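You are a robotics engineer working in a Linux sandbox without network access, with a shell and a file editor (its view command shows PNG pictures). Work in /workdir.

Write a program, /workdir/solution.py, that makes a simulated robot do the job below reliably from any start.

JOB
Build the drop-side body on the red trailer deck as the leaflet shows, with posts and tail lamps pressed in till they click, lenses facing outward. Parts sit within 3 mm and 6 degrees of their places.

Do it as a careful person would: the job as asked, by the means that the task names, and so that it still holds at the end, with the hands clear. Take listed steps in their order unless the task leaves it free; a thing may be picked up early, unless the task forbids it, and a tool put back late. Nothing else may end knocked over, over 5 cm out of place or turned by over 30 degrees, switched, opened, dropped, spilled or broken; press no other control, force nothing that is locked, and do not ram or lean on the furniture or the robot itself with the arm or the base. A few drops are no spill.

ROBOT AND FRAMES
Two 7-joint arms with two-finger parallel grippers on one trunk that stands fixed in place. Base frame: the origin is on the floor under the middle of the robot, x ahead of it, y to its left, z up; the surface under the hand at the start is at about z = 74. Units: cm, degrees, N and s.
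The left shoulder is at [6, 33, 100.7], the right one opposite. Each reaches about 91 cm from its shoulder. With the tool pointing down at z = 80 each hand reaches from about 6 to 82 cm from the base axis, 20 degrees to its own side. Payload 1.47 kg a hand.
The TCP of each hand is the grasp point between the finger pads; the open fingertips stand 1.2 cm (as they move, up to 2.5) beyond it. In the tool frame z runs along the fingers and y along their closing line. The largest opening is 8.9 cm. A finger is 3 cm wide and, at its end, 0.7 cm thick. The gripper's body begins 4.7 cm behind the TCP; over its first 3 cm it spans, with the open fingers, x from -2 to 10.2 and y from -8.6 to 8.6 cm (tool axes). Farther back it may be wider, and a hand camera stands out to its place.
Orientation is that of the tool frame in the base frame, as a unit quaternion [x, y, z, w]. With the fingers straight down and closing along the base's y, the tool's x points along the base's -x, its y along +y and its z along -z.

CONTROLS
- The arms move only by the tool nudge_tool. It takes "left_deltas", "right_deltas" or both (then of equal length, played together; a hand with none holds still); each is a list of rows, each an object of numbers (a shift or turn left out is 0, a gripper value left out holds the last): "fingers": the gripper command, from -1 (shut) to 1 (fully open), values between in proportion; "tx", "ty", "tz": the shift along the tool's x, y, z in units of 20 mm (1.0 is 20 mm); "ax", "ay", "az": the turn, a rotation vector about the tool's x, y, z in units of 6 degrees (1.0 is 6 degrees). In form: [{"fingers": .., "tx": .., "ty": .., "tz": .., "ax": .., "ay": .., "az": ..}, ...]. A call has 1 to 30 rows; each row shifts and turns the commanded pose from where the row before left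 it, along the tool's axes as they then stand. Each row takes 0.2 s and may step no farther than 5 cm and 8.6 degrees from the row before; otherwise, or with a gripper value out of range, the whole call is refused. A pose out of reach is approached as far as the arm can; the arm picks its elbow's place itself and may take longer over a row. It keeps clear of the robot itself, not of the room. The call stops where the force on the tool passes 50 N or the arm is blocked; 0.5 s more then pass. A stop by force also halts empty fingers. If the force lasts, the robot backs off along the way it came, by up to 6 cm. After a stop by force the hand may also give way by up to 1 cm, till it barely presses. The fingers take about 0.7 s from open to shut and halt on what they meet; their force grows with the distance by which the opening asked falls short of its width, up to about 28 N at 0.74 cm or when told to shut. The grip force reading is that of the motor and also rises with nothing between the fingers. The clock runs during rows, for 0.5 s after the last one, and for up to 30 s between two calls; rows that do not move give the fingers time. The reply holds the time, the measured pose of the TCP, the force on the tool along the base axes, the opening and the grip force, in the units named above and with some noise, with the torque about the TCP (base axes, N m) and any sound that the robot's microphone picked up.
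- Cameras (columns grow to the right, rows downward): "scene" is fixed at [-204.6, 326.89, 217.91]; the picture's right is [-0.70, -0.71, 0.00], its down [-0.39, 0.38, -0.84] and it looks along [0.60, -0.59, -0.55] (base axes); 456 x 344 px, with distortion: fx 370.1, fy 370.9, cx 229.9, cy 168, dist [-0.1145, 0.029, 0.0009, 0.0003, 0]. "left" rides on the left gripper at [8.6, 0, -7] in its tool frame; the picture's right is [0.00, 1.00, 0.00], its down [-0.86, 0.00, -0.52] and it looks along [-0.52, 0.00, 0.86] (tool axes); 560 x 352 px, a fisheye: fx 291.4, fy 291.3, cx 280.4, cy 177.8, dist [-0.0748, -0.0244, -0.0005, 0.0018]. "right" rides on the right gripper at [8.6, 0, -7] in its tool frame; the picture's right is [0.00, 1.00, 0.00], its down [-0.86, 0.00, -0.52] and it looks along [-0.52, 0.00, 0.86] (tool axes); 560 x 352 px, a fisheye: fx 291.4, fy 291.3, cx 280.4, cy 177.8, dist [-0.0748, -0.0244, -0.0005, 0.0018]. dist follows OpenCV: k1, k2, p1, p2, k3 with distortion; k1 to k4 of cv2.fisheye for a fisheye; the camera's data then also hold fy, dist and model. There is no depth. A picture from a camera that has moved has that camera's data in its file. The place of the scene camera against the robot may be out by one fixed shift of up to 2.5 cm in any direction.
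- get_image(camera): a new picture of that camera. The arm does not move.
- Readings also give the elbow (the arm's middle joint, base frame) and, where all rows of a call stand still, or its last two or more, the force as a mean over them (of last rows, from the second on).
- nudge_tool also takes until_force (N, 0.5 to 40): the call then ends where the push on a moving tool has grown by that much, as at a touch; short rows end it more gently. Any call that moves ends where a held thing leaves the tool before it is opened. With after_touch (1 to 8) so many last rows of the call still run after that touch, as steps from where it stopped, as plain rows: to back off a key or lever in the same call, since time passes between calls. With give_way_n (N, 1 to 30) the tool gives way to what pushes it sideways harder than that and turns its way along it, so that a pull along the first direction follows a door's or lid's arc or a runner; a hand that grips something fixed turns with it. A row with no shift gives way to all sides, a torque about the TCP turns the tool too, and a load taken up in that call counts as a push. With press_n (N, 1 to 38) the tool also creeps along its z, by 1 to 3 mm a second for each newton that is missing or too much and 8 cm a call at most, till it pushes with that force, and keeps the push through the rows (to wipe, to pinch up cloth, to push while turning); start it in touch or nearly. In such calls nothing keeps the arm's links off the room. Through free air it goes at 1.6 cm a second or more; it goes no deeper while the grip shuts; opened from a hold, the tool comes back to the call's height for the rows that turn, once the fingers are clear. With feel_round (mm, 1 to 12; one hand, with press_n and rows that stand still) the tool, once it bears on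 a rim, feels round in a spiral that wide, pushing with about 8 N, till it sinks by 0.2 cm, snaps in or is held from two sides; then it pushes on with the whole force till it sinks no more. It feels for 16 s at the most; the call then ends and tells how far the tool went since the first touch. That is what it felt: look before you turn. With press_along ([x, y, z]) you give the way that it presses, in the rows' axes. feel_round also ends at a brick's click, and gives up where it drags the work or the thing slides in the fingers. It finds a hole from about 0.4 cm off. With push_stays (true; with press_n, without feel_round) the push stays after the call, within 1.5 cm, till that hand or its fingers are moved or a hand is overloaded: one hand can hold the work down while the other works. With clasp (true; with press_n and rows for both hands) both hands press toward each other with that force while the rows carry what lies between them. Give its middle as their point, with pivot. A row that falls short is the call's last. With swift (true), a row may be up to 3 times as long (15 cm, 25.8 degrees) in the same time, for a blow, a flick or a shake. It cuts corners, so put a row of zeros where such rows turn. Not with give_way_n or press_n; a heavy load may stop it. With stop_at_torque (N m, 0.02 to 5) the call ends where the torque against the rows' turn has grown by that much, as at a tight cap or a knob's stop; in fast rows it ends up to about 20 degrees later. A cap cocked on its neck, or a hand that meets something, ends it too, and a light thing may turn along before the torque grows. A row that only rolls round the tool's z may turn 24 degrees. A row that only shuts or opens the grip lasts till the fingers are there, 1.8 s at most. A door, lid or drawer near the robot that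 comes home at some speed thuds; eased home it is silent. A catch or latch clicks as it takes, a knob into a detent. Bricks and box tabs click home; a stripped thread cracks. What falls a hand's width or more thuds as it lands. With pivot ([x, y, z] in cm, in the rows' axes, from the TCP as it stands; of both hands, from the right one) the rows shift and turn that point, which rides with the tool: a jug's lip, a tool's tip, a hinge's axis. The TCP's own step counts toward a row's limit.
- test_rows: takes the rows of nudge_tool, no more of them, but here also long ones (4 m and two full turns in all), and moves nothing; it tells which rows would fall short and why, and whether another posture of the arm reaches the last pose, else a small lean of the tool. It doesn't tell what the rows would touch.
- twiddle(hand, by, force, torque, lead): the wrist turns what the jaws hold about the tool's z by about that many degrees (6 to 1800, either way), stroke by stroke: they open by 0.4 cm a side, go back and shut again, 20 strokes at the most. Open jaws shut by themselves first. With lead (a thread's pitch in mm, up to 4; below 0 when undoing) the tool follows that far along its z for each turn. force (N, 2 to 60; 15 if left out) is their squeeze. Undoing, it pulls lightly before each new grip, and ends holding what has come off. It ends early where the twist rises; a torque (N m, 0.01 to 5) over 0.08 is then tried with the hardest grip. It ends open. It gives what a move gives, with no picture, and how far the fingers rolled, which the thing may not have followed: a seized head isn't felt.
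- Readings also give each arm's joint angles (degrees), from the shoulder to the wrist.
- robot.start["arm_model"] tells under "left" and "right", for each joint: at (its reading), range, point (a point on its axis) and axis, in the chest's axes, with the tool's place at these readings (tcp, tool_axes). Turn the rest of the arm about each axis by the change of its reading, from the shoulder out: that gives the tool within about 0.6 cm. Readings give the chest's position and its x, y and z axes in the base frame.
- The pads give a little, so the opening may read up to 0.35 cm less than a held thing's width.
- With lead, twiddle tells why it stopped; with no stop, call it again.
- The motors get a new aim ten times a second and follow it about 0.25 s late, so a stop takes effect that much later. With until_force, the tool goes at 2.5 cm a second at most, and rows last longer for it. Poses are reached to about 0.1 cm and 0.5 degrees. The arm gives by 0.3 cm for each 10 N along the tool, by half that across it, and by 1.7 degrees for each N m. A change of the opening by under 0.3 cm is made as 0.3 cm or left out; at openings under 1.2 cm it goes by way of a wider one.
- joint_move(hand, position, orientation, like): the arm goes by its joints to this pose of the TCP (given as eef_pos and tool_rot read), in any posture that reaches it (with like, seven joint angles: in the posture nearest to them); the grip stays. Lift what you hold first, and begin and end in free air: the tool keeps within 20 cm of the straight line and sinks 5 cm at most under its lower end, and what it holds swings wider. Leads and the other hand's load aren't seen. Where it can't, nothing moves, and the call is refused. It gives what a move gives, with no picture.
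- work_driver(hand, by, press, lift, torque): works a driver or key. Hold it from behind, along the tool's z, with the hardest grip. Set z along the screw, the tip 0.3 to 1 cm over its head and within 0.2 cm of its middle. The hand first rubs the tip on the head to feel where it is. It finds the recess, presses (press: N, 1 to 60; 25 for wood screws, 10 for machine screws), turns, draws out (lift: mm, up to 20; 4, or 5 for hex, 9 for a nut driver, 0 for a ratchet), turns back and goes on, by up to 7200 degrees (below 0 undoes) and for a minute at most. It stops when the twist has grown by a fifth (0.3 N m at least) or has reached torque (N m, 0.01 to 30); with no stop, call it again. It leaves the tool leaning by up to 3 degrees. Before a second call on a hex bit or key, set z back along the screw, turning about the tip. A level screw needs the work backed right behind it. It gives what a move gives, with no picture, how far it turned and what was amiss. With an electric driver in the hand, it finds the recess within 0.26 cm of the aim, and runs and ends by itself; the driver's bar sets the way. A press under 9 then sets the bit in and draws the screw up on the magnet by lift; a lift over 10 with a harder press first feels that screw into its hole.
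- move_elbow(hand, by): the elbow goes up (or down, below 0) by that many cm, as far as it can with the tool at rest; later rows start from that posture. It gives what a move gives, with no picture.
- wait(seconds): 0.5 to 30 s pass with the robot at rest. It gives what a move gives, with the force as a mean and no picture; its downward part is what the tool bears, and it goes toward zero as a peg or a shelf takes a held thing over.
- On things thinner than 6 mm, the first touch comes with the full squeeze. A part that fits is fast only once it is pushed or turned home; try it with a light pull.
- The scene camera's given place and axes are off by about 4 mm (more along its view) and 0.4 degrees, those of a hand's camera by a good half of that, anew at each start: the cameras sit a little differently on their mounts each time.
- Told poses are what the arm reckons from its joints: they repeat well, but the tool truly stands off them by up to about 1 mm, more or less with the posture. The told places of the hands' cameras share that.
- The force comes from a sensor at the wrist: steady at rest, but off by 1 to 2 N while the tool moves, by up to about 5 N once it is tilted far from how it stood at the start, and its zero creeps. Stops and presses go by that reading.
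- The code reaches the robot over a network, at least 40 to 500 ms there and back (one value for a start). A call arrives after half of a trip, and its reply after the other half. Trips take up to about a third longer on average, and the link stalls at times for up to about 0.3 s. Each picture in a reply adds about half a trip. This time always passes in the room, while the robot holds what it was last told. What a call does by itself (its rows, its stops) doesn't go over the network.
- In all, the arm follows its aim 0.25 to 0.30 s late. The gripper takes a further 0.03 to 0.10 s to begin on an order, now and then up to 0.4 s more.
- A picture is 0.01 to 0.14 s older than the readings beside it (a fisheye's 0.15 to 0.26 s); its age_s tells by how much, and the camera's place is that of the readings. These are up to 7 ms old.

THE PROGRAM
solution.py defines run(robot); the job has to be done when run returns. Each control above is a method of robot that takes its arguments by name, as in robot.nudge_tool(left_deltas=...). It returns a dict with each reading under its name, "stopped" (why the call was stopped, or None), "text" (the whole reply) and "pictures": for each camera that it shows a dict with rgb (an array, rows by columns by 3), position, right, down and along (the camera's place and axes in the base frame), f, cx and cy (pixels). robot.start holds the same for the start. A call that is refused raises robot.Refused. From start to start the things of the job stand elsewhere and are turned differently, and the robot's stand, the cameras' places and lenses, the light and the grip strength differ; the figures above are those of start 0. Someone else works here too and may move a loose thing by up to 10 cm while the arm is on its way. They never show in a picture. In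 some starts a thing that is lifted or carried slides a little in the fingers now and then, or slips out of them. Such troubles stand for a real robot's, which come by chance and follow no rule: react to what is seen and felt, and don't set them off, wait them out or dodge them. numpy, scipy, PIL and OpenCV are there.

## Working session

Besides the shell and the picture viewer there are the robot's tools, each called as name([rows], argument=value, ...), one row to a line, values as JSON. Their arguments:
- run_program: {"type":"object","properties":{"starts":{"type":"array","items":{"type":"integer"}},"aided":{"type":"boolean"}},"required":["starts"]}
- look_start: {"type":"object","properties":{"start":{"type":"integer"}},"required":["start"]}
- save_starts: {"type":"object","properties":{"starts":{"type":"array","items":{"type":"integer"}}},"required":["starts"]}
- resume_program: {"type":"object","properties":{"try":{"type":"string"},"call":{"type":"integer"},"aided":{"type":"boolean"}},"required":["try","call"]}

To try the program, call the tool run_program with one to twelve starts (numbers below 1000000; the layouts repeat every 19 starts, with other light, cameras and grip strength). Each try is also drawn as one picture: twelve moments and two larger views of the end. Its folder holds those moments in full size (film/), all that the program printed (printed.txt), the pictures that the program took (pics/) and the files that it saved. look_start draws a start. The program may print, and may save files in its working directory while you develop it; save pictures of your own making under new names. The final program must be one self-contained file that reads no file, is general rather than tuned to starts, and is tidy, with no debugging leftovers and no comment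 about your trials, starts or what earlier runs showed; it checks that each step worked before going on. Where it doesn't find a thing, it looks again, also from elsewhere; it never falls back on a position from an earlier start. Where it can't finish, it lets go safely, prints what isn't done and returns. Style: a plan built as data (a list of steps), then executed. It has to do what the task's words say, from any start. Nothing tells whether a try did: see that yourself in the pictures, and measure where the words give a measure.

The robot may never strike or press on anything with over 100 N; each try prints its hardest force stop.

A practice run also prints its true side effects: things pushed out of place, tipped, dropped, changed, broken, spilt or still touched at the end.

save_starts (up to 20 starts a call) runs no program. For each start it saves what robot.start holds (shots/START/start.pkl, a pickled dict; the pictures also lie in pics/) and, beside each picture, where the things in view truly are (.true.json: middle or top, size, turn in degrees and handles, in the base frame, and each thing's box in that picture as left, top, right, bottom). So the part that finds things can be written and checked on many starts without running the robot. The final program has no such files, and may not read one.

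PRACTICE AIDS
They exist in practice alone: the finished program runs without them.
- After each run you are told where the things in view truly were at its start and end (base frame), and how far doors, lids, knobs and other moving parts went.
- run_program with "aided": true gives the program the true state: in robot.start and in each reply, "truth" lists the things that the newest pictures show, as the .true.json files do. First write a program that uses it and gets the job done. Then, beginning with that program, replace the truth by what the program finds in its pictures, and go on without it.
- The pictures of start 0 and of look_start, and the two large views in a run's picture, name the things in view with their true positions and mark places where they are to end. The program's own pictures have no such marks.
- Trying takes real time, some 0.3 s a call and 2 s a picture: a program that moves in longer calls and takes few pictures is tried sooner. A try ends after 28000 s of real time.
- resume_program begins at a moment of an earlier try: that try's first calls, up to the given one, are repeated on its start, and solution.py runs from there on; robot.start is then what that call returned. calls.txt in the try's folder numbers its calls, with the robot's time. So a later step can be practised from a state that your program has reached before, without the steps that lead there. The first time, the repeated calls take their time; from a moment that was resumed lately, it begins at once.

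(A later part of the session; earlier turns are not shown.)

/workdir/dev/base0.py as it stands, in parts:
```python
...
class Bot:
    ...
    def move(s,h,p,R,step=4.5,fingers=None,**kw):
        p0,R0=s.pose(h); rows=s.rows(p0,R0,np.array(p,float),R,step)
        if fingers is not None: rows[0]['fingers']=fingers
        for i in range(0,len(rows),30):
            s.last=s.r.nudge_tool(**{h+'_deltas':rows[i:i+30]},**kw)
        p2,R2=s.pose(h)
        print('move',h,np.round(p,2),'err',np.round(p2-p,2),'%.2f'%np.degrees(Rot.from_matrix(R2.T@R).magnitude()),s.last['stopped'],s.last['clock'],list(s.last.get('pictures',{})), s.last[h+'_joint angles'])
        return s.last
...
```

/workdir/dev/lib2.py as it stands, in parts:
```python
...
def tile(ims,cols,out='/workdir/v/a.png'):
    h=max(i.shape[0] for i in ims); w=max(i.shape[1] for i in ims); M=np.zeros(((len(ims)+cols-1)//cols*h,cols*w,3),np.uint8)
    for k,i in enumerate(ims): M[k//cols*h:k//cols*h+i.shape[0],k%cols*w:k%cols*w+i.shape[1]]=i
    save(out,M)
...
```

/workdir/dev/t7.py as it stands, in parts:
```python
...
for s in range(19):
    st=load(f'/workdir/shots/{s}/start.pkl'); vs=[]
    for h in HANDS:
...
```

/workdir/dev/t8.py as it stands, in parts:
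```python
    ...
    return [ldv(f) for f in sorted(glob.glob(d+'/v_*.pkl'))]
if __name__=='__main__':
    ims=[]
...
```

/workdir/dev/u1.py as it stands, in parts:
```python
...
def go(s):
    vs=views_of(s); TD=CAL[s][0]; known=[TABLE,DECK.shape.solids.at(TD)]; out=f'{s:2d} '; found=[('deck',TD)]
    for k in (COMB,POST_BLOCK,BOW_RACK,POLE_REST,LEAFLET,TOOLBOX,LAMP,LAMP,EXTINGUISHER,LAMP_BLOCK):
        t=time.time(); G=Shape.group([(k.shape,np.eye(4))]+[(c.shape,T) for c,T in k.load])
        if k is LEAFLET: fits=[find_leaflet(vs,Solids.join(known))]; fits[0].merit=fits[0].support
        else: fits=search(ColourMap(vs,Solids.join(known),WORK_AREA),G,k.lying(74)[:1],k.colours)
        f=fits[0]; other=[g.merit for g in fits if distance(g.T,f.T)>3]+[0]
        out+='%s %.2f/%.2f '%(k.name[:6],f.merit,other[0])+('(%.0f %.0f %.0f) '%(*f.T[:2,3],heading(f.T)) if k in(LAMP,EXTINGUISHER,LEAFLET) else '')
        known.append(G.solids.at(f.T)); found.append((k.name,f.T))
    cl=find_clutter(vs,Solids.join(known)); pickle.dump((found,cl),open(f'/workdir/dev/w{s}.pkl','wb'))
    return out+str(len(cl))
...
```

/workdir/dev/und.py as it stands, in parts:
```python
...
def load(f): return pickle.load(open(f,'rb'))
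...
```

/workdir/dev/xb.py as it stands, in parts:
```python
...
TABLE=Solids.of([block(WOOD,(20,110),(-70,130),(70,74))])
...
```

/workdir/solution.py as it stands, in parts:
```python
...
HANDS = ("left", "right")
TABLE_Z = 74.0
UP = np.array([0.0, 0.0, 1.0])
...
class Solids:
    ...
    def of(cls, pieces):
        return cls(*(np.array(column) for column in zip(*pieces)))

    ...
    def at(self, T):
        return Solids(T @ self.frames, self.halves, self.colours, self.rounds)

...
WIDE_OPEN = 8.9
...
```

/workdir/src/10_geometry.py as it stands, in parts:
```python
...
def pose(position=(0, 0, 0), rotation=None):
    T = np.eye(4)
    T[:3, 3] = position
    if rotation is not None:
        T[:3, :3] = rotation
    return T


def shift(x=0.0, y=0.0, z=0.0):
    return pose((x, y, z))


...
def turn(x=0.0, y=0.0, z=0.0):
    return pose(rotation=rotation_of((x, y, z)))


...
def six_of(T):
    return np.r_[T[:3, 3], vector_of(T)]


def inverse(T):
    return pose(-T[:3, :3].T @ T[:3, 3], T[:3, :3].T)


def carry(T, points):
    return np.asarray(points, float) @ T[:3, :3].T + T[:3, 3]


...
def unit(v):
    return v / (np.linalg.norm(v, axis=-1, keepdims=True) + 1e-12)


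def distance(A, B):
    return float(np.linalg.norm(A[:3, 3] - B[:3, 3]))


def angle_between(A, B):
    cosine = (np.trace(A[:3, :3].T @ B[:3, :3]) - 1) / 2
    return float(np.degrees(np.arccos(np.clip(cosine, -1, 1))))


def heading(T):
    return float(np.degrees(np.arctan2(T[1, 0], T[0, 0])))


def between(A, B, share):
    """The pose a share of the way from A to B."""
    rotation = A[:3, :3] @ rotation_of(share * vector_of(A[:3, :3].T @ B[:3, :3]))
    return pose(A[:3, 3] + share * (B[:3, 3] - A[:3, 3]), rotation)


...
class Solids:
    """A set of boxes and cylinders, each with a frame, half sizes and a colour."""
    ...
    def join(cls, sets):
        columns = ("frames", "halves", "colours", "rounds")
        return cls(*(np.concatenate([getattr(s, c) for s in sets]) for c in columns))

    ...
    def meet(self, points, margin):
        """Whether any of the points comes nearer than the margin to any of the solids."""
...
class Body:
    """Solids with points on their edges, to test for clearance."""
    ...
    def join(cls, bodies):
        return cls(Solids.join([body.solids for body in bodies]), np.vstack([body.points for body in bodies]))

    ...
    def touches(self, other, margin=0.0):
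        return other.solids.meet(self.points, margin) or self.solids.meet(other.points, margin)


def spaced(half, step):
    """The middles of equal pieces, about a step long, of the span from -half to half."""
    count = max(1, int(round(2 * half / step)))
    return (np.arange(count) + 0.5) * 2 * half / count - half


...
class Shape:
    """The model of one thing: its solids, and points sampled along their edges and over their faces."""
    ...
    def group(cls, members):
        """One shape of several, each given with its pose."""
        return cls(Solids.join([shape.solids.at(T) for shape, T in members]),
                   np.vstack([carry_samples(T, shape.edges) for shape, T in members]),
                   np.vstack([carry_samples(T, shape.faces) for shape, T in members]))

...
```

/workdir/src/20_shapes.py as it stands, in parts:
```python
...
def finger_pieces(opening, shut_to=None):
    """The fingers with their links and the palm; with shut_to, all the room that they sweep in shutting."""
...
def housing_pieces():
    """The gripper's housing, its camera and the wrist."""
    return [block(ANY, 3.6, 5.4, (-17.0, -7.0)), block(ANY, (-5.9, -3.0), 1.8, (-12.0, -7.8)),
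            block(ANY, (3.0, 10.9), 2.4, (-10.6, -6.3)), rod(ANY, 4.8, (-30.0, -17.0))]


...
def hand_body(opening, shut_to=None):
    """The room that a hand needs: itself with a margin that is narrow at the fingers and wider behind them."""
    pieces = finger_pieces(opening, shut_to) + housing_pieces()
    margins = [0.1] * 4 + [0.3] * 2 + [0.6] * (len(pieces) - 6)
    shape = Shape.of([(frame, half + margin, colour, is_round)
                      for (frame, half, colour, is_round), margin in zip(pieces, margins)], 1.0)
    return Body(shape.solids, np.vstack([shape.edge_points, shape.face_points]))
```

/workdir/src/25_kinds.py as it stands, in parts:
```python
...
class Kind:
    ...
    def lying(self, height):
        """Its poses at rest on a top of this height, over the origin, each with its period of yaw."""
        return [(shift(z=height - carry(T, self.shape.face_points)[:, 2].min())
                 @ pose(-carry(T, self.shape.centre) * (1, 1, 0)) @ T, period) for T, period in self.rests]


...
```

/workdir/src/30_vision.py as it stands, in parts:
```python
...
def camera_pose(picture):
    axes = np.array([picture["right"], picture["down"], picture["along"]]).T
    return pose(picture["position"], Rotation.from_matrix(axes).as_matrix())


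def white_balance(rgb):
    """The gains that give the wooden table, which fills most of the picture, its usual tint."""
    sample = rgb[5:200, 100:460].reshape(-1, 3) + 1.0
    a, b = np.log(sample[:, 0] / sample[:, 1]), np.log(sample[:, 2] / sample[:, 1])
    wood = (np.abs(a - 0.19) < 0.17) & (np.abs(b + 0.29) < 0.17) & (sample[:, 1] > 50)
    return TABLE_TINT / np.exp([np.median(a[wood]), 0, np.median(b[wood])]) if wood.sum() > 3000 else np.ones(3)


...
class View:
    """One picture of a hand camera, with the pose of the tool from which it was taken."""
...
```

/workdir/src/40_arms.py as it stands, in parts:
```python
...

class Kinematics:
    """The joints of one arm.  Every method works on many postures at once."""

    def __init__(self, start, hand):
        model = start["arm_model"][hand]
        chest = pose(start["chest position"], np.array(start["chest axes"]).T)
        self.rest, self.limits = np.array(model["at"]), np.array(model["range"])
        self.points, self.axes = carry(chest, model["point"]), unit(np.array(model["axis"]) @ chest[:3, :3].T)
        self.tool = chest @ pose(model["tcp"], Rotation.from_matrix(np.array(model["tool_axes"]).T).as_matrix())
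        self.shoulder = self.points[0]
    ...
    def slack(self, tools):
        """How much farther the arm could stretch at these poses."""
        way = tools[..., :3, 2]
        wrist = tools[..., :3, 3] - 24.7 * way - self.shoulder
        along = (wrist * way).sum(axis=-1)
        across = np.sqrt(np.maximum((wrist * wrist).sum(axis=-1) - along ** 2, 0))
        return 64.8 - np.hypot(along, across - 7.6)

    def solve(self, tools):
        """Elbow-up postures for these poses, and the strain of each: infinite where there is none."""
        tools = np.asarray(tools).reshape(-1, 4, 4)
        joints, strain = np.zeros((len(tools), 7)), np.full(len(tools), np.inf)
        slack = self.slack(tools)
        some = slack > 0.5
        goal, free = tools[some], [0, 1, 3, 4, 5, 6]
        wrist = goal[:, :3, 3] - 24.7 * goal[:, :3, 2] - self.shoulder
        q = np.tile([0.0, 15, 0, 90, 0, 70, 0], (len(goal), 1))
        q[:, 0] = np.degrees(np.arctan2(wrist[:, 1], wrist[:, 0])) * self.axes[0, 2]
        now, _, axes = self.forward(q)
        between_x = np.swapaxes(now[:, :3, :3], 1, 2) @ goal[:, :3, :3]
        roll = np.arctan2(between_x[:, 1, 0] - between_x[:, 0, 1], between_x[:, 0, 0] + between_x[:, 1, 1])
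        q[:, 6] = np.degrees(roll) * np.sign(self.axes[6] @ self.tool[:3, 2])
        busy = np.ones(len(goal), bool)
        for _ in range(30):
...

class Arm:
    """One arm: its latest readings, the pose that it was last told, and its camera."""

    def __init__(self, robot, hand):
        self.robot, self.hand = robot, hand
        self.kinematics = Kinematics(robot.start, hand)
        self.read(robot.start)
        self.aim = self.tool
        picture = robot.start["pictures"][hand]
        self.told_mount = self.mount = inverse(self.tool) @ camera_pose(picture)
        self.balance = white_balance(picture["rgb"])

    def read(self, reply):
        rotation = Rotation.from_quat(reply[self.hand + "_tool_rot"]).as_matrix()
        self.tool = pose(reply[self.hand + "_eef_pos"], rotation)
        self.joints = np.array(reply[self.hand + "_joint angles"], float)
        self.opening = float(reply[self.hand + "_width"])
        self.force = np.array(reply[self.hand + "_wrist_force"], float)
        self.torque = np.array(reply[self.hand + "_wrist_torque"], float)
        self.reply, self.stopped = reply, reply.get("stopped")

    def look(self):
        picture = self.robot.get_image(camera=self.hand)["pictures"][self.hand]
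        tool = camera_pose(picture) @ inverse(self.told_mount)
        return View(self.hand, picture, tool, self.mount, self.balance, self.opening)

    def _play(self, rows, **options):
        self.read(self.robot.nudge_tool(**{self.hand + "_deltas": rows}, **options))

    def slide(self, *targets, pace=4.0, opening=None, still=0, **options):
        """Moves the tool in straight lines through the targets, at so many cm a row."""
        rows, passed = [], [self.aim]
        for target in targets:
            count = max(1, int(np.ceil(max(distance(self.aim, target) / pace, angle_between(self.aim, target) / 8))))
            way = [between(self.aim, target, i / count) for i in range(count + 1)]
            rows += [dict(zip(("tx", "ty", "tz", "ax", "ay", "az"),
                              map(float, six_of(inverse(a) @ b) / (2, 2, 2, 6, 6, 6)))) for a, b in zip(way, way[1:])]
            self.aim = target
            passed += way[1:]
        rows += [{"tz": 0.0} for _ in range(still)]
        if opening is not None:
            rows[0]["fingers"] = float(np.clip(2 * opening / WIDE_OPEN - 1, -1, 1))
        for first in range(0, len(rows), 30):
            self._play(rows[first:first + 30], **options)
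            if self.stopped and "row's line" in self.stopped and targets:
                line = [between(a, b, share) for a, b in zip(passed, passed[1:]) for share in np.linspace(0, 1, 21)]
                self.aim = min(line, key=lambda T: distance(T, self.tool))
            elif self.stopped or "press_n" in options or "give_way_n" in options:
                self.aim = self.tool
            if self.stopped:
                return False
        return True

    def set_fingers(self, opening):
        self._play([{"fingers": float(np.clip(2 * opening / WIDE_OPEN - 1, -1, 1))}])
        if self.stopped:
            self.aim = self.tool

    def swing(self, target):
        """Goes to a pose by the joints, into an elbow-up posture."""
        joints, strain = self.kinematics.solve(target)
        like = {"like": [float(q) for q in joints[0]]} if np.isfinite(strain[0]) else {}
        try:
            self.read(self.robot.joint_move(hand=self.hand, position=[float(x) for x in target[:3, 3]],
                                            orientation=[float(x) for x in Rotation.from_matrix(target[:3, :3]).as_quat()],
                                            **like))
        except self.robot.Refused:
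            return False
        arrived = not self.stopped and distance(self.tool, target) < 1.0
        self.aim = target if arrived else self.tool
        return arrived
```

```bash
cd /workdir && python - <<'E'
import re
p='src/40_arms.py'; s=open(p).read()
s=s.replace('''class Kinematics:
    """The joints''','''WRIST = 24.7  # how far the wrist's middle lies behind the TCP


class Kinematics:
    """The joints''').replace("24.7 * way","WRIST * way").replace("24.7 * goal","WRIST * goal")
i=s.index('class Arm:')
s=s[:i]+'''class Arm:
    """One arm: its latest readings, the pose that it was last told, its camera and what it holds."""

    def __init__(self, robot, hand):
        self.robot, self.hand = robot, hand
        self.kinematics = Kinematics(robot.start, hand)
        self.side = np.sign(self.kinematics.shoulder[1])
        self.partner = self.load = self.grip = None
        self.clicked = False
        self.read(robot.start)
        self.aim = self.T
        picture = robot.start["pictures"][hand]
        self.told_mount = self.mount = inverse(self.T) @ camera_pose(picture)
        self.balance = white_balance(picture["rgb"])

    def read(self, reply):
        rotation = Rotation.from_quat(reply[self.hand + "_tool_rot"]).as_matrix()
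        self.T = pose(reply[self.hand + "_eef_pos"], rotation)
        self.joints = np.array(reply[self.hand + "_joint angles"], float)
        self.opening = float(reply[self.hand + "_width"])
        self.force = np.array(reply[self.hand + "_wrist_force"], float)

    def _call(self, control, **arguments):
        reply = control(**arguments)
        self.read(reply)
        self.partner.read(reply)
        self.stopped = reply.get("stopped")
        self.clicked |= any(sound in str(reply.get("heard")) for sound in ("snap", "click"))

    @property
    def body(self):
        """The room that the hand and its load need, in the tool's frame."""
        hand = hand_body(round(self.opening, 1))
        return hand if self.load is None else Body.join([hand, self.load.kind.shape.body.at(self.load.local)])

    @property
    def solids(self):
        return Solids.of(finger_pieces(self.opening) + housing_pieces()).at(self.T)

    def look(self):
        picture = self.robot.get_image(camera=self.hand)["pictures"][self.hand]
        self.T = camera_pose(picture) @ inverse(self.told_mount)
        return View(self.hand, picture, self.T, self.mount, self.balance, self.opening)

    def _play(self, rows, **options):
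        self._call(self.robot.nudge_tool, **{self.hand + "_deltas": rows}, **options)

    def slide(self, *targets, pace=4.0, still=0, **options):
        """Moves the tool in straight lines through the targets, at so many cm a row; False if it was stopped."""
        rows, passed = [], [self.aim]
        for target in targets:
            count = max(1, int(np.ceil(max(distance(self.aim, target) / pace, angle_between(self.aim, target) / 8))))
            way = [between(self.aim, target, i / count) for i in range(count + 1)]
            rows += [dict(zip(("tx", "ty", "tz", "ax", "ay", "az"),
                              map(float, six_of(inverse(a) @ b) / (2, 2, 2, 6, 6, 6)))) for a, b in zip(way, way[1:])]
            self.aim = target
            passed += way[1:]
        rows += [{"tz": 0.0} for _ in range(still)]
        for first in range(0, len(rows), 30):
            self._play(rows[first:first + 30], **options)
            if self.stopped and "row's line" in self.stopped and targets:
                line = [between(a, b, share) for a, b in zip(passed, passed[1:]) for share in np.linspace(0, 1, 21)]
                self.aim = min(line, key=lambda T: distance(T, self.T))
            elif self.stopped or "press_n" in options or distance(self.aim, self.T) > 5.0 * pace + 5.0 * len(rows[first + 30:]):
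                self.aim = self.T
            if self.stopped:
                return False
        return True

    def set_fingers(self, opening):
        self._play([{"fingers": float(np.clip(2 * opening / WIDE_OPEN - 1, -1, 1))}])
        if self.stopped:
            self.aim = self.T

    def swing(self, target):
        """Goes to a pose by the joints, into an elbow-up posture; False if it did not get there."""
        joints, strain = self.kinematics.solve(target)
        like = {"like": [float(q) for q in joints[0]]} if np.isfinite(strain[0]) else {}
        try:
            self._call(self.robot.joint_move, hand=self.hand, position=[float(x) for x in target[:3, 3]],
                       orientation=[float(x) for x in Rotation.from_matrix(target[:3, :3]).as_quat()], **like)
        except self.robot.Refused:
            return False
        arrived = not self.stopped and distance(self.T, target) < 1.0
        self.aim = target if arrived else self.T
        return arrived
'''
s=s.replace(''' or distance(self.aim, self.T) > 5.0 * pace + 5.0 * len(rows[first + 30:]):''',':')
open(p,'w').write(s)
E
cat > src/50_bench.py <<'E'


# ---------------------------------------------------------------- what is where

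@dataclass(eq=False)
class Thing:
    """A thing on the bench.  It rides with its parent, if it has one: a holder, the deck or an arm."""
    kind: Kind
    local: np.ndarray
    parent: object = None
    seat: np.ndarray = None

    @property
    def T(self):
        return self.local if self.parent is None else self.parent.T @ self.local

    def put(self, T, parent):
        self.local, self.parent = (T if parent is None else inverse(parent.T) @ T), parent


class Bench:
    """All that is known of the table and the things on it."""

    def __init__(self, arms):
        self.arms, self.things, self.clutter, self.deck = arms, [], [], None

    def add(self, kind, T):
        thing = Thing(kind, T)
        self.things += [thing] + [Thing(part, local, thing) for part, local in kind.load]
        return thing

    def family(self, thing):
        return [thing] + [other for other in self.things if other.parent is thing]

    def shape_of(self, thing):
        """The shape of a thing together with all that it bears."""
        return Shape.group([(member.kind.shape, inverse(thing.T) @ member.T) for member in self.family(thing)])

    def solids(self, without=()):
        return Solids.join([TABLE] + [thing.kind.shape.solids.at(thing.T) for thing in self.things if thing not in without])

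    def room(self, without=()):
        """All that a hand has to keep clear of, apart from the other hand."""
        fixed = Solids.join([TABLE] + ([Solids.of(self.clutter)] if self.clutter else []))
        tops = fixed.frames[:, :3, 3] + fixed.halves * UP
        return Body.join([Body(fixed, tops)] + [thing.kind.shape.body.at(thing.T)
                                                for thing in self.things if thing not in without])

    def top(self):
        """The height of the highest thing of the kit that stands on the table."""
        return max([TABLE_Z + 10] + [carry(thing.T, thing.kind.shape.body.points)[:, 2].max() for thing in self.things
                                     if thing.kind is not LEAFLET and not isinstance(thing.parent, Arm)])
E
cat > src/60_routes.py <<'E'


# ---------------------------------------------------------------- the way of a part to its seat

REST_COST, PASS_COST, DEAREST = 25.0, 20.0, 260.0
MIDDLE = np.array([46.0, 0.0])


@dataclass(eq=False)
class Move:
    """One act of one arm: "take", "offer", "rest" or "seat", with the part at the given pose."""
    act: str
    arm: Arm
    grip: Grip
    place: np.ndarray
    seat: np.ndarray = None


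def hover(tool):
    """The pose from which a hand looks before it goes in."""
    return shift(z=3) @ tool @ shift(z=-5)


def threshold(tool):
    """The pose from which a hand goes straight in."""
    return tool @ shift(z=-3)


def strains(arm, tools, lift=3.0):
    """How hard it is for the arm to come to each of these poses and to rise from it."""
    tools = np.array(tools).reshape(-1, 4, 4)
    stages = np.stack([tools, hover(tools), shift(z=lift) @ tools])
    camera_low = np.maximum(0, -tools[:, 2, 0])
    return arm.kinematics.solve(stages)[1].reshape(3, -1).max(axis=0) + 6 * camera_low


def has_room(grip, place, room):
    """Whether a hand can come to this grip on a part at this place."""
    tool = place @ grip.tool
    return not (grip.body.at(place).touches(room) or hand_body(grip.opening).at(threshold(tool)).touches(room)
                or hand_body(WIDE_OPEN).at(hover(tool)).touches(room))


class Router:
    """Searches for the cheapest moves that bring a part to one of the seats.

    A part goes there in one hand if it can; else it is passed to the other hand or laid down and taken anew.
    """

    def __init__(self, bench, part, seats, shunned=()):
        self.bench, self.part, self.seats, self.shunned = bench, part, seats, shunned
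        self.grips, self.room = part.kind.grips, bench.room(without=[part])
        self.verdicts = {}

    def route(self):
        queue, order, reached = [], itertools.count(), set()

        def extend(route, cost, options):
            for extra, moves in options:
                if cost + extra < DEAREST:
                    heapq.heappush(queue, (cost + extra, next(order), route, moves))

        arm = self.part.parent
        extend([], 0.0, self.onward(arm, arm.grip) if isinstance(arm, Arm) else self.takes(self.part.T, self.shunned))
        while queue:
            cost, _, route, moves = heapq.heappop(queue)
            first, last = moves[0], moves[-1]
            state = (last.arm, last.grip) if last.act == "take" else id(last.place)
            if state in reached or not self.is_free(last):
                continue
            if first.place is None:
                extend(route, cost, self.meetings(*moves))
            elif last.act == "seat":
                return route + moves
            else:
                reached.add(state)
                extend(route + moves, cost, self.onward(last.arm, last.grip) if last.act == "take" else self.takes(last.place))
        return None

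    def is_free(self, move):
        if move not in self.verdicts:
            self.verdicts[move] = has_room(move.grip, move.place, self.room)
        return self.verdicts[move]

    def takes(self, place, shunned=()):
        return [(strain + grip.cost + 15 * shunned.count(grip), [Move("take", arm, grip, place)]) for arm in self.bench.arms
                for grip, strain in zip(self.grips, strains(arm, [place @ grip.tool for grip in self.grips]))]

    def seatings(self, arm, grips):
        moves = [Move("seat", arm, grip, self.bench.deck.T @ seat, seat) for grip in grips for seat in self.seats]
        tools = np.array([move.place @ move.grip.tool for move in moves])
        lean = np.degrees(np.arccos(np.clip(-tools[:, 2, 2], -1, 1)))
        costs = strains(arm, tools, self.part.kind.entry + 2) + (lean / 12) ** 2
        return [(cost, move) for cost, move in zip(costs, moves) if cost < DEAREST]

    @cached_property
    def all_seatings(self):
        return {arm: self.seatings(arm, self.grips) for arm in self.bench.arms}

    def onward(self, arm, grip):
        """What can follow once this arm holds the part by this grip."""
        own = [entry for entry in self.all_seatings[arm] if entry[1].grip is grip] if grip in self.grips else self.seatings(arm, [grip])
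        options = [(cost, [move]) for cost, move in own]
        offer = Move("offer", arm, grip, None)
        options += [(PASS_COST + cost + move.grip.cost, [offer, move]) for cost, move in self.all_seatings[arm.partner]
                    if np.linalg.norm((grip.tool - move.grip.tool)[:3] @ (0, 0, -WRIST, 1)) > 22]
        if self.rest_places:
            tools = np.array(self.rest_places) @ grip.tool
            upright = np.nonzero(tools[:, 2, 2] < -0.4)[0]
            options += [(REST_COST + strain, [Move("rest", arm, grip, self.rest_places[i])])
                        for i, strain in zip(upright, strains(arm, tools[upright]))]
        return options

    def meetings(self, offer, seating):
        """The best place, if there is one, at which the two hands can hold the part together."""
        holds = {offer.arm.hand: offer, seating.arm.hand: seating}
        pair = (offer.grip, seating.grip, offer.arm)
        if pair not in self.verdicts:
            self.verdicts[pair] = []
            if has_room_beside(offer.grip, seating.grip) and has_room_beside(seating.grip, offer.grip):
                left, right = (carry(holds[hand].grip.tool, (0, 0, -WRIST)) for hand in HANDS)
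                middle = (offer.grip.tool[:3, 3] + seating.grip.tool[:3, 3]) / 2
                across = unit(left - right)
                ahead = unit(np.cross(across, (left + right) / 2 - middle))
                upright = inverse(pose(middle, np.c_[ahead, across, np.cross(ahead, across)]))
                places = np.array([shift(x, 0, z) @ turn(y=-roll) @ upright for x in (42, 50, 58)
                                   for z in (86, 92, 98, 104) for roll in (0, 25, 50)])
                costs = sum(strains(move.arm, places @ move.grip.tool) for move in holds.values()) / 2
                costs += 0.2 * (places[:, 2, 3] - 86)
                both = Body.join([hand_body(WIDE_OPEN).at(move.grip.tool) for move in holds.values()] + [self.part.kind.shape.body])
                free = (i for i in np.argsort(costs) if costs[i] < DEAREST and not both.at(places[i]).touches(self.room, 3.0))
                self.verdicts[pair] = [(costs[i], places[i]) for i in itertools.islice(free, 1)]
        return [(cost, [Move("offer", offer.arm, offer.grip, place), Move("take", seating.arm, seating.grip, place), seating])
                for cost, place in self.verdicts[pair]]

    @cached_property
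    def rest_places(self):
        """Poses in which the part could be laid down on free spots of the table or of the deck's planks."""
        kind, deck = self.part.kind, self.bench.deck.T
        spots = [np.array([x, y, TABLE_Z]) for x in range(36, 67, 5) for y in range(-30, 31, 5)]
        spots += [carry(deck, (x, 0, 0)) for x in (-8, 0, 8)]
        size = np.linalg.norm(kind.shape.face_points - kind.shape.centre, axis=1).max()
        ring = np.array([(r * np.cos(a), r * np.sin(a), z) for r in np.arange(0, size + 3.5, 1.0)
                         for a in spaced(np.pi, 0.25) for z in (0.5, 3.0)])
        free = (spot for spot in sorted(spots, key=lambda spot: np.linalg.norm(spot[:2] - MIDDLE))
                if not self.room.solids.meet(spot + ring, 0.3))
        return [shift(*spot[:2]) @ turn(z=yaw) @ rest for spot in itertools.islice(free, 2)
                for rest, period in kind.lying(spot[2]) for yaw in range(0, period, 30)]


def has_room_beside(grip, other):
    """Whether a hand can come to one grip of a part while the other hand has the other grip."""
    return not (grip.body.touches(other.body) or hand_body(grip.opening).at(threshold(grip.tool)).touches(other.body)
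                or hand_body(WIDE_OPEN).at(grip.tool @ shift(z=-7)).touches(other.body))
E
cat > dev/r1.py <<'E'
from lib2 import *
KINDS={k.name:k for k in (DECK,COMB,POST_BLOCK,BOW_RACK,POLE_REST,LEAFLET,TOOLBOX,LAMP,EXTINGUISHER,LAMP_BLOCK)}
def bench_of(s):
    class Rb: start=load(f'/workdir/shots/{s}/start.pkl')
    arms=[Arm(Rb,h) for h in HANDS]; arms[0].partner,arms[1].partner=arms[1],arms[0]
    b=Bench(arms); found,b.clutter=load(f'/workdir/dev/w{s}.pkl')
    for n,T in found: b.add(KINDS[n],T)
    b.deck=b.things[0]; return b
def desc(r):
    o=''
    for m in r:
        t=m.place@m.grip.tool; o+=f"{m.act[0]}{m.arm.hand[0].upper()}{np.degrees(np.arccos(np.clip(-t[2,2],-1,1))):.0f}"; st=strains(m.arm,t)[0]; o+=(f'({st:.0f})' if st>8 else '')+'-'
    return o[:-1]
def go(s):
    b=bench_of(s); out=f'{s:2d}'; t=time.time()
    for step in PLAN:
        seats=list(step.seats); out+=f' | {step.kind.name[:4]}'
        parts=sorted([p for p in b.things if p.kind is step.kind],key=lambda p:p.T[0,3])
        for p in parts:
            r=Router(b,p,seats).route()
            if r is None: out+=' NONE@%.0f,%.0f'%tuple(p.T[:2,3]); seat=seats[0]
            else: out+=' '+desc(r); seat=r[-1].seat
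            seats=[x for x in seats if x is not seat]; p.put(b.deck.T@seat,b.deck)
    return out+' %.0fs'%(time.time()-t)
if __name__=='__main__':
    for s in map(int,sys.argv[1:]): print(go(s),flush=True)
E
cd dev; export OMP_NUM_THREADS=1; (timeout 550 python r1.py 0 1 2 3 4 5 6 7 8 9 > /tmp/a.txt 2>&1 &  timeout 550 python r1.py 10 11 12 13 14 15 16 17 18 > /tmp/b.txt 2>&1; wait); cat /tmp/a.txt /tmp/b.txt | sed 's/t\([LR]\)0-s\10\b/\1/g'
```

```text
 0 | tail tL0-oL43-tR47-sR0 NONE@81,17 | fire tL15-sL15 | tool tL15-sL15 | post R R R tR15-sR15 R NONE@74,-40 | side L L tL15-sL15(11) tL0(9)-oL15-tR30-sR45 | tail tL45-oL34-tR26-sR15(17) | head tL45-oL34-tR26-sR15 | roof R R tR15-sR15 | ridg NONE@75,-11 2s
 1 | tail tL0-oL43-tR47-sR0 tL0-oL43-tR47-sR0 | fire tL15-sL15 | tool R | post R R R R R tR15(9)-sR15 | side L L tL15-sL15 tL45-sL45 | tail tL30-sL30(11) | head NONE@78,23 | roof R R R | ridg tR15-sR15 2s
 2 | tail tL0-oL43-tR47-sR0 tL0-oL43-tR47-sR0 | fire tL15-sL15(8) | tool tL15-rL15-R | post R R R tR15-sR15 tR15-sR15 tR15-sR15 | side L L L L | tail tL15(14)-sL15 | head NONE@81,37 | roof R R R | ridg tR30(13)-sR30 2s
 3 | tail tL0-oL43-tR47-sR0 tL0-oL43-tR47-sR0 | fire L | tool tL15-sL15 | post R R tR15-sR15 tR15-sR15 tR15-sR15 tR30-sR30 | side L L L L | tail tL15-sL15 | head tL30(17)-oL25-tR20-sR15(12) | roof R R R | ridg tR15-sR15 2s
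 4 | tail tL0-oL43-tR47-sR0 tL0-oL43-tR47-sR0 | fire L | tool L | post R R R tR15-sR15 tR30-sR30 tR45-sR45(15) | side L L L(14) NONE@78,34 | tail tL45-oL34-tR26-sR15(11) | head tL45(9)-oL34-tR26-sR15 | roof R R tR30-sR30 | ridg tR45(13)-oR32-tL2-sL15 3s
 5 | tail tL0-oL43-tR47-sR0 tL15-rL15-tL0-oL43-tR47-sR0 | fire L | tool tL15-sL15 | post R R R R tR15-sR15 tR15-sR15 | side L L tL15-sL15 tR60-oR48-tL42-sL30 | tail NONE@80,17 | head NONE@83,16 | roof R R tR15-sR15 | ridg tR15-sR15 3s
 6 | tail tL0-oL43-tR47-sR0 tL0-oL43-tR47-sR0 | fire L | tool L | post R R tR15-sR15 tR15(11)-sR15 tR30-sR30 NONE@79,-44 | side L L tL15-sL15(15) tL0(11)-oL15-tR30-sR45 | tail NONE@79,32 | head NONE@83,32 | roof R R tR30-sR30 | ridg NONE@79,3 3s
 7 | tail tL0-oL43-tR47-sR0 NONE@80,40 | fire tL15-rL15-R | tool tL15-sL15 | post R R R R tR15-sR15 tR15-sR15(16) | side L L L L | tail tL15-sL15 | head NONE@77,28 | roof R R R | ridg R 2s
 8 | tail tL0-oL43-tR47-sR0 NONE@92,34 | fire tL15-sL15 | tool tR15-sR15 | post R R R R R tR15-sR15 | side L L L tL15-sL15 | tail tL15(14)-sL15 | head tL30(15)-sL30 | roof R R R | ridg tR15-sR15 2s
 9 | tail tL0-oL49-tR56-sR15 tR0-oR43-tL47-sL0 | fire L | tool tL30-sL30 | post R R tR15-sR15 R tR15-sR15 tR15-sR15(11) | side L L L tL15-sL15 | tail NONE@77,19 | head NONE@80,19 | roof R R tR15-sR15 | ridg R 3s
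10 | tail tL0-oL43-tR47-sR0 tL0-oL43-tR47-sR0 | fire tL15-sL15 | tool R | post R R R tR15-sR15 tR15-sR15 tR30-sR30 | side L tL15-sL15 tL15-sL15 tL45-sL45 | tail tL45-oL34-tR26-sR15 | head tL15-sL15 | roof R R R | ridg tR15(9)-sR15 3s
11 | tail tR0-oR49-tL56-sL15 tL0-oL43-tR47-sR0 | fire tR15-sR15 | tool L | post R R R R tR15-sR15 tR30-sR30(8) | side L L L tL60-oL38-tR22-sR0 | tail tL45(19)-oL34-tR26-sR15 | head NONE@86,32 | roof R R tR15-sR15 | ridg tL45-oL34-tR11-sR0 3s
12 | tail tR0-oR43-tL47-sL0 tL0-rL0-tL0-oL43-tR47-sR0 | fire tL30(13)-sL30 | tool L | post R R R R tR15-sR15 R | side L L L L | tail NONE@77,28 | head NONE@80,28 | roof R R R | ridg tR15-sR15 3s
13 | tail tL0-oL43-tR47-sR0 NONE@78,45 | fire tL30-sL30 | tool L | post R R R R R NONE@73,-31 | side L L L tL15-sL15 | tail tL15-sL15 | head NONE@78,33 | roof R R R | ridg tL45(8)-oL32-tR13-sR0 2s
14 | tail tL0-oL43-tR47-sR0 NONE@76,20 | fire L | tool tL15-sL15 | post R R R R NONE@74,-33 NONE@76,-29 | side L L tL15-sL15 tL30(15)-sL30 | tail tL30(15)-oL25-tR20-sR15(11) | head NONE@80,32 | roof R R tR15-sR15 | ridg NONE@78,-4 2s
15 | tail tL0-oL49-tR56-sR15 tL0-oL49-tR56-sR15 | fire L | tool tL15-sL15 | post tR15-sR15 R R tR15-sR15 tR15-sR15 NONE@78,-38 | side L L L L | tail tL15-sL15 | head NONE@78,25 | roof R R tL30-sL30 | ridg tR15(9)-sR15 2s
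16 | tail tR0-oR43-tL47-sL0 NONE@78,14 | fire L | tool L | post R R R R R R | side L L L L | tail tL15(11)-sL15 | head NONE@78,27 | roof R R tR15-sR15 | ridg tR15-sR15 2s
17 | tail tL0-oL49-tR56-sR15 tL0-oL65-tR69-sR15(13) | fire R | tool R | post R R tR15-sR15 tR15-sR15 tR15-sR15(12) tR30-sR30(12) | side L L tL15-sL15 tL45-oL34-tR26-sR15(10) | tail tL15-sL15 | head tL45(15)-sL45 | roof R R tR15-sR15 | ridg R 4s
18 | tail tL0-oL43-tR47-sR0 tL0-oL49-tR56-sR15 | fire L | tool tL15-sL15 | post R R R tR15-sR15 tR15-sR15 NONE@78,-41 | side tL1-sL0 tL1-sL0 tL15-sL15 tL30(9)-sL30 | tail NONE@80,27 | head NONE@83,27 | roof R R R | ridg NONE@82,-12 2s
```

```bash
cd /workdir/dev && cat > r2.py <<'E'
from r1 import *
def why(b,p,seats):
    o=''
    for arm in b.arms:
        gs=p.kind.grips; st=strains(arm,[p.T@g.tool for g in gs]); ok=[g for g,x in zip(gs,st) if np.isfinite(x)]
        if not ok: continue
        cnt={}
        for g in ok:
            hit=[t.kind.name[:7] for t in b.things if t is not p and not has_room(g,p.T,t.kind.shape.body.at(t.T))]
            if not has_room(g,p.T,Body(Solids.of(b.clutter),np.zeros((1,3)))): hit.append('CLUT')
            if not has_room(g,p.T,Body(TABLE,np.zeros((1,3)))): hit.append('TAB')
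            k='+'.join(sorted(set(hit))) or 'free'; cnt[k]=cnt.get(k,0)+1
        o+=f' {arm.hand}:{cnt}'
    return o or 'unreachable'
def top(b,s):
    ppc=4; im=np.full((160*ppc,80*ppc,3),255,np.uint8)
    def poly(f,h,c):
        P=carry(f,np.array(list(itertools.product((-1,1),repeat=3)))*h); q=np.c_[(P[:,0]-28)*ppc,(78-P[:,1])*ppc].astype(np.int32); cv2.fillConvexPoly(im,cv2.convexHull(q),c)
    for f,h,_,_ in b.clutter: v=int(max(0,230-2*h[2]*12)); poly(f,h,(255,v,255))
    for t in b.things:
        S=t.kind.shape.solids.at(t.T)
        for f,h,c in zip(S.frames,S.halves,S.colours): poly(f,h,{WOOD:(220,190,140),BROWN:(150,110,70),RED:(220,0,0),YELLOW:(230,200,0),GREEN:(0,160,0),BLUE:(0,0,220),WHITE:(180,230,230),BLACK:(0,0,0)}.get(c,(130,130,130)))
    cv2.putText(im,str(s),(5,20),0,.7,(0,0,0),2); return im
if __name__=='__main__':
  ims=[]
  for s in map(int,sys.argv[1:]):
    b=bench_of(s); ims.append(top(b,s))
    for step in PLAN:
        seats=list(step.seats)
        for p in sorted([p for p in b.things if p.kind is step.kind],key=lambda p:p.T[0,3]):
            r=Router(b,p,seats).route()
            if r is None: print(s,p.kind.name[:6],p.T[:2,3].round(),round(heading(p.T)),why(b,p,seats)); seat=seats[0]
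            else: seat=r[-1].seat
            seats=[x for x in seats if x is not seat]; p.put(b.deck.T@seat,b.deck)
  tile(ims[:10],5)
E
OMP_NUM_THREADS=1 python r2.py 0 4 5 6 8 9 12 13 14 18 1 2 7 11 15 16
```

```text
0 tail l [81. 17.] 77  left:{'headboa': 2, 'TAB+headboa': 1, 'TAB+deck+headboa': 1, 'TAB+headboa+tailgat': 1, 'TAB+deck+headboa+tailgat': 3, 'TAB+deck+headboa+panel c+tailgat': 2, 'TAB+deck+lamp bl+panel c+tailgat': 1, 'TAB+deck': 1}
0 post [ 74. -40.] 82  right:{'free': 12, 'CLUT': 2}
0 ridge  [ 75. -11.] 92  left:{'roof bo+side pa': 1, 'pole re+roof bo+side pa': 2, 'headboa+post+roof bo+side pa': 2} right:{'side pa': 4, 'roof bo+side pa': 1, 'post+roof bo+side pa': 8, 'post+roof bo+side pa+tailgat': 4, 'post+roof bo+tailgat': 2, 'pole re+post+roof bo': 2, 'pole re': 2, 'post+roof bo': 2}
4 side p [78. 34.] -117  left:{'free': 28, 'deck+fire ex+post': 2, 'tailgat': 2, 'TAB+deck+fire ex+post+side pa+tailgat': 2, 'deck+fire ex+post+side pa': 2, 'fire ex+post+tailgat': 1, 'fire ex+post': 1, 'TAB+deck+fire ex+post+side pa': 1, 'TAB+panel c': 3, 'CLUT+TAB+panel c': 1}
5 tailga [80. 17.] -107  right:{'free': 1, 'TAB+ridge p': 1}
5 headbo [83. 16.] -107 unreachable
6 post [ 79. -44.] 101  right:{'free': 10, 'post bl': 1, 'TAB+post bl': 1, 'CLUT+TAB+bow rac+post bl+roof bo': 3, 'post bl+roof bo': 1, 'TAB+bow rac+post bl+roof bo': 1}
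6 tailga [79. 32.] -96 unreachable
6 headbo [83. 32.] -96 unreachable
6 ridge  [79.  3.] 90 unreachable
8 tail l [92. 34.] 75 unreachable
9 tailga [77. 19.] -92  left:{'headboa': 8, 'TAB+lamp bl+panel c': 2} right:{'TAB+lamp bl+panel c': 2}
9 headbo [80. 19.] -92  left:{'TAB+lamp bl+panel c': 2}
12 tailga [77. 28.] -97  left:{'headboa': 2}
12 headbo [80. 28.] -97 unreachable
13 tail l [78. 45.] 19  left:{'CLUT+TAB': 11, 'tailgat': 2, 'free': 2, 'TAB': 2, 'CLUT': 1}
13 post [ 73. -31.] 74  right:{'free': 16, 'TAB+bow rac+deck+post+post bl+roof bo+tail la': 1, 'TAB+bow rac+deck+post+roof bo+tail la': 1, 'post bl': 1, 'TAB+deck+post bl+tail la': 1, 'TAB+bow rac+deck+post bl+roof bo': 1, 'CLUT+TAB+post bl': 5, 'CLUT+post bl': 1}
13 headbo [78. 33.] -90 unreachable
14 tail l [76. 20.] 146  left:{'TAB+deck+lamp bl+panel c+side pa+tailgat': 5, 'TAB+deck+panel c+side pa': 1, 'TAB+deck+panel c+side pa+tailgat': 4, 'deck+headboa+tailgat': 2, 'CLUT+deck+headboa+tailgat': 2, 'TAB+deck+headboa+side pa+tailgat': 1, 'TAB+deck+headboa+tailgat': 1, 'TAB+deck+side pa+tailgat': 1, 'TAB': 1}
14 post [ 74. -33.] 65  right:{'free': 15, 'roof bo': 1, 'TAB+bow rac+deck+post bl+roof bo+tail la': 3, 'post bl+roof bo': 1, 'TAB+bow rac+post bl+roof bo': 1, 'CLUT+TAB+post bl': 7, 'CLUT+post bl': 1}
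14 post [ 76. -29.] 65  right:{'free': 15, 'deck': 1, 'TAB+bow rac+deck+post+post bl+roof bo+tail la': 5, 'deck+post bl+tail la': 1, 'TAB+bow rac+deck+post bl+roof bo+tail la': 1, 'TAB+post bl': 7, 'post bl': 1}
14 headbo [80. 32.] -98  left:{'TAB+panel c': 2}
14 ridge  [78. -4.] 95  left:{'roof bo': 1, 'pole re+roof bo+side pa': 2, 'CLUT+post+roof bo+side pa': 2}
18 post [ 78. -41.] 79  right:{'free': 2}
18 tailga [80. 27.] -87  left:{'TAB+lamp bl+panel c': 2}
18 headbo [83. 27.] -87  left:{'TAB+lamp bl+panel c': 2}
18 ridge  [ 82. -12.] 92 unreachable
1 headbo [78. 23.] -90  left:{'TAB+deck+fire ex+lamp bl+panel c': 1, 'TAB+lamp bl+panel c': 1}
2 headbo [81. 37.] -94  left:{'TAB+panel c': 2}
7 tail l [80. 40.] -133  left:{'TAB+headboa+lamp bl+panel c+side pa+tailgat': 2, 'TAB+headboa+panel c+side pa+tailgat': 8, 'free': 2, 'TAB+headboa+side pa+tailgat': 2, 'TAB+headboa': 1}
7 headbo [77. 28.] -92 unreachable
11 headbo [86. 32.] -110  left:{'TAB+panel c': 4}
15 post [ 78. -38.] 88  right:{'free': 2}
15 headbo [78. 25.] -107  left:{'free': 1, 'TAB+panel c': 2}
16 tail l [78. 14.] 91  left:{'CLUT+TAB+fire ex+headboa+panel c+side pa+tailgat': 2, 'TAB+fire ex+headboa+panel c+side pa+tailgat': 2, 'TAB+headboa+panel c+side pa+tailgat': 5, 'headboa': 1, 'free': 1, 'TAB+headboa+side pa+tailgat': 2, 'TAB+headboa': 1}
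16 headbo [78. 27.] -93 unreachable
```

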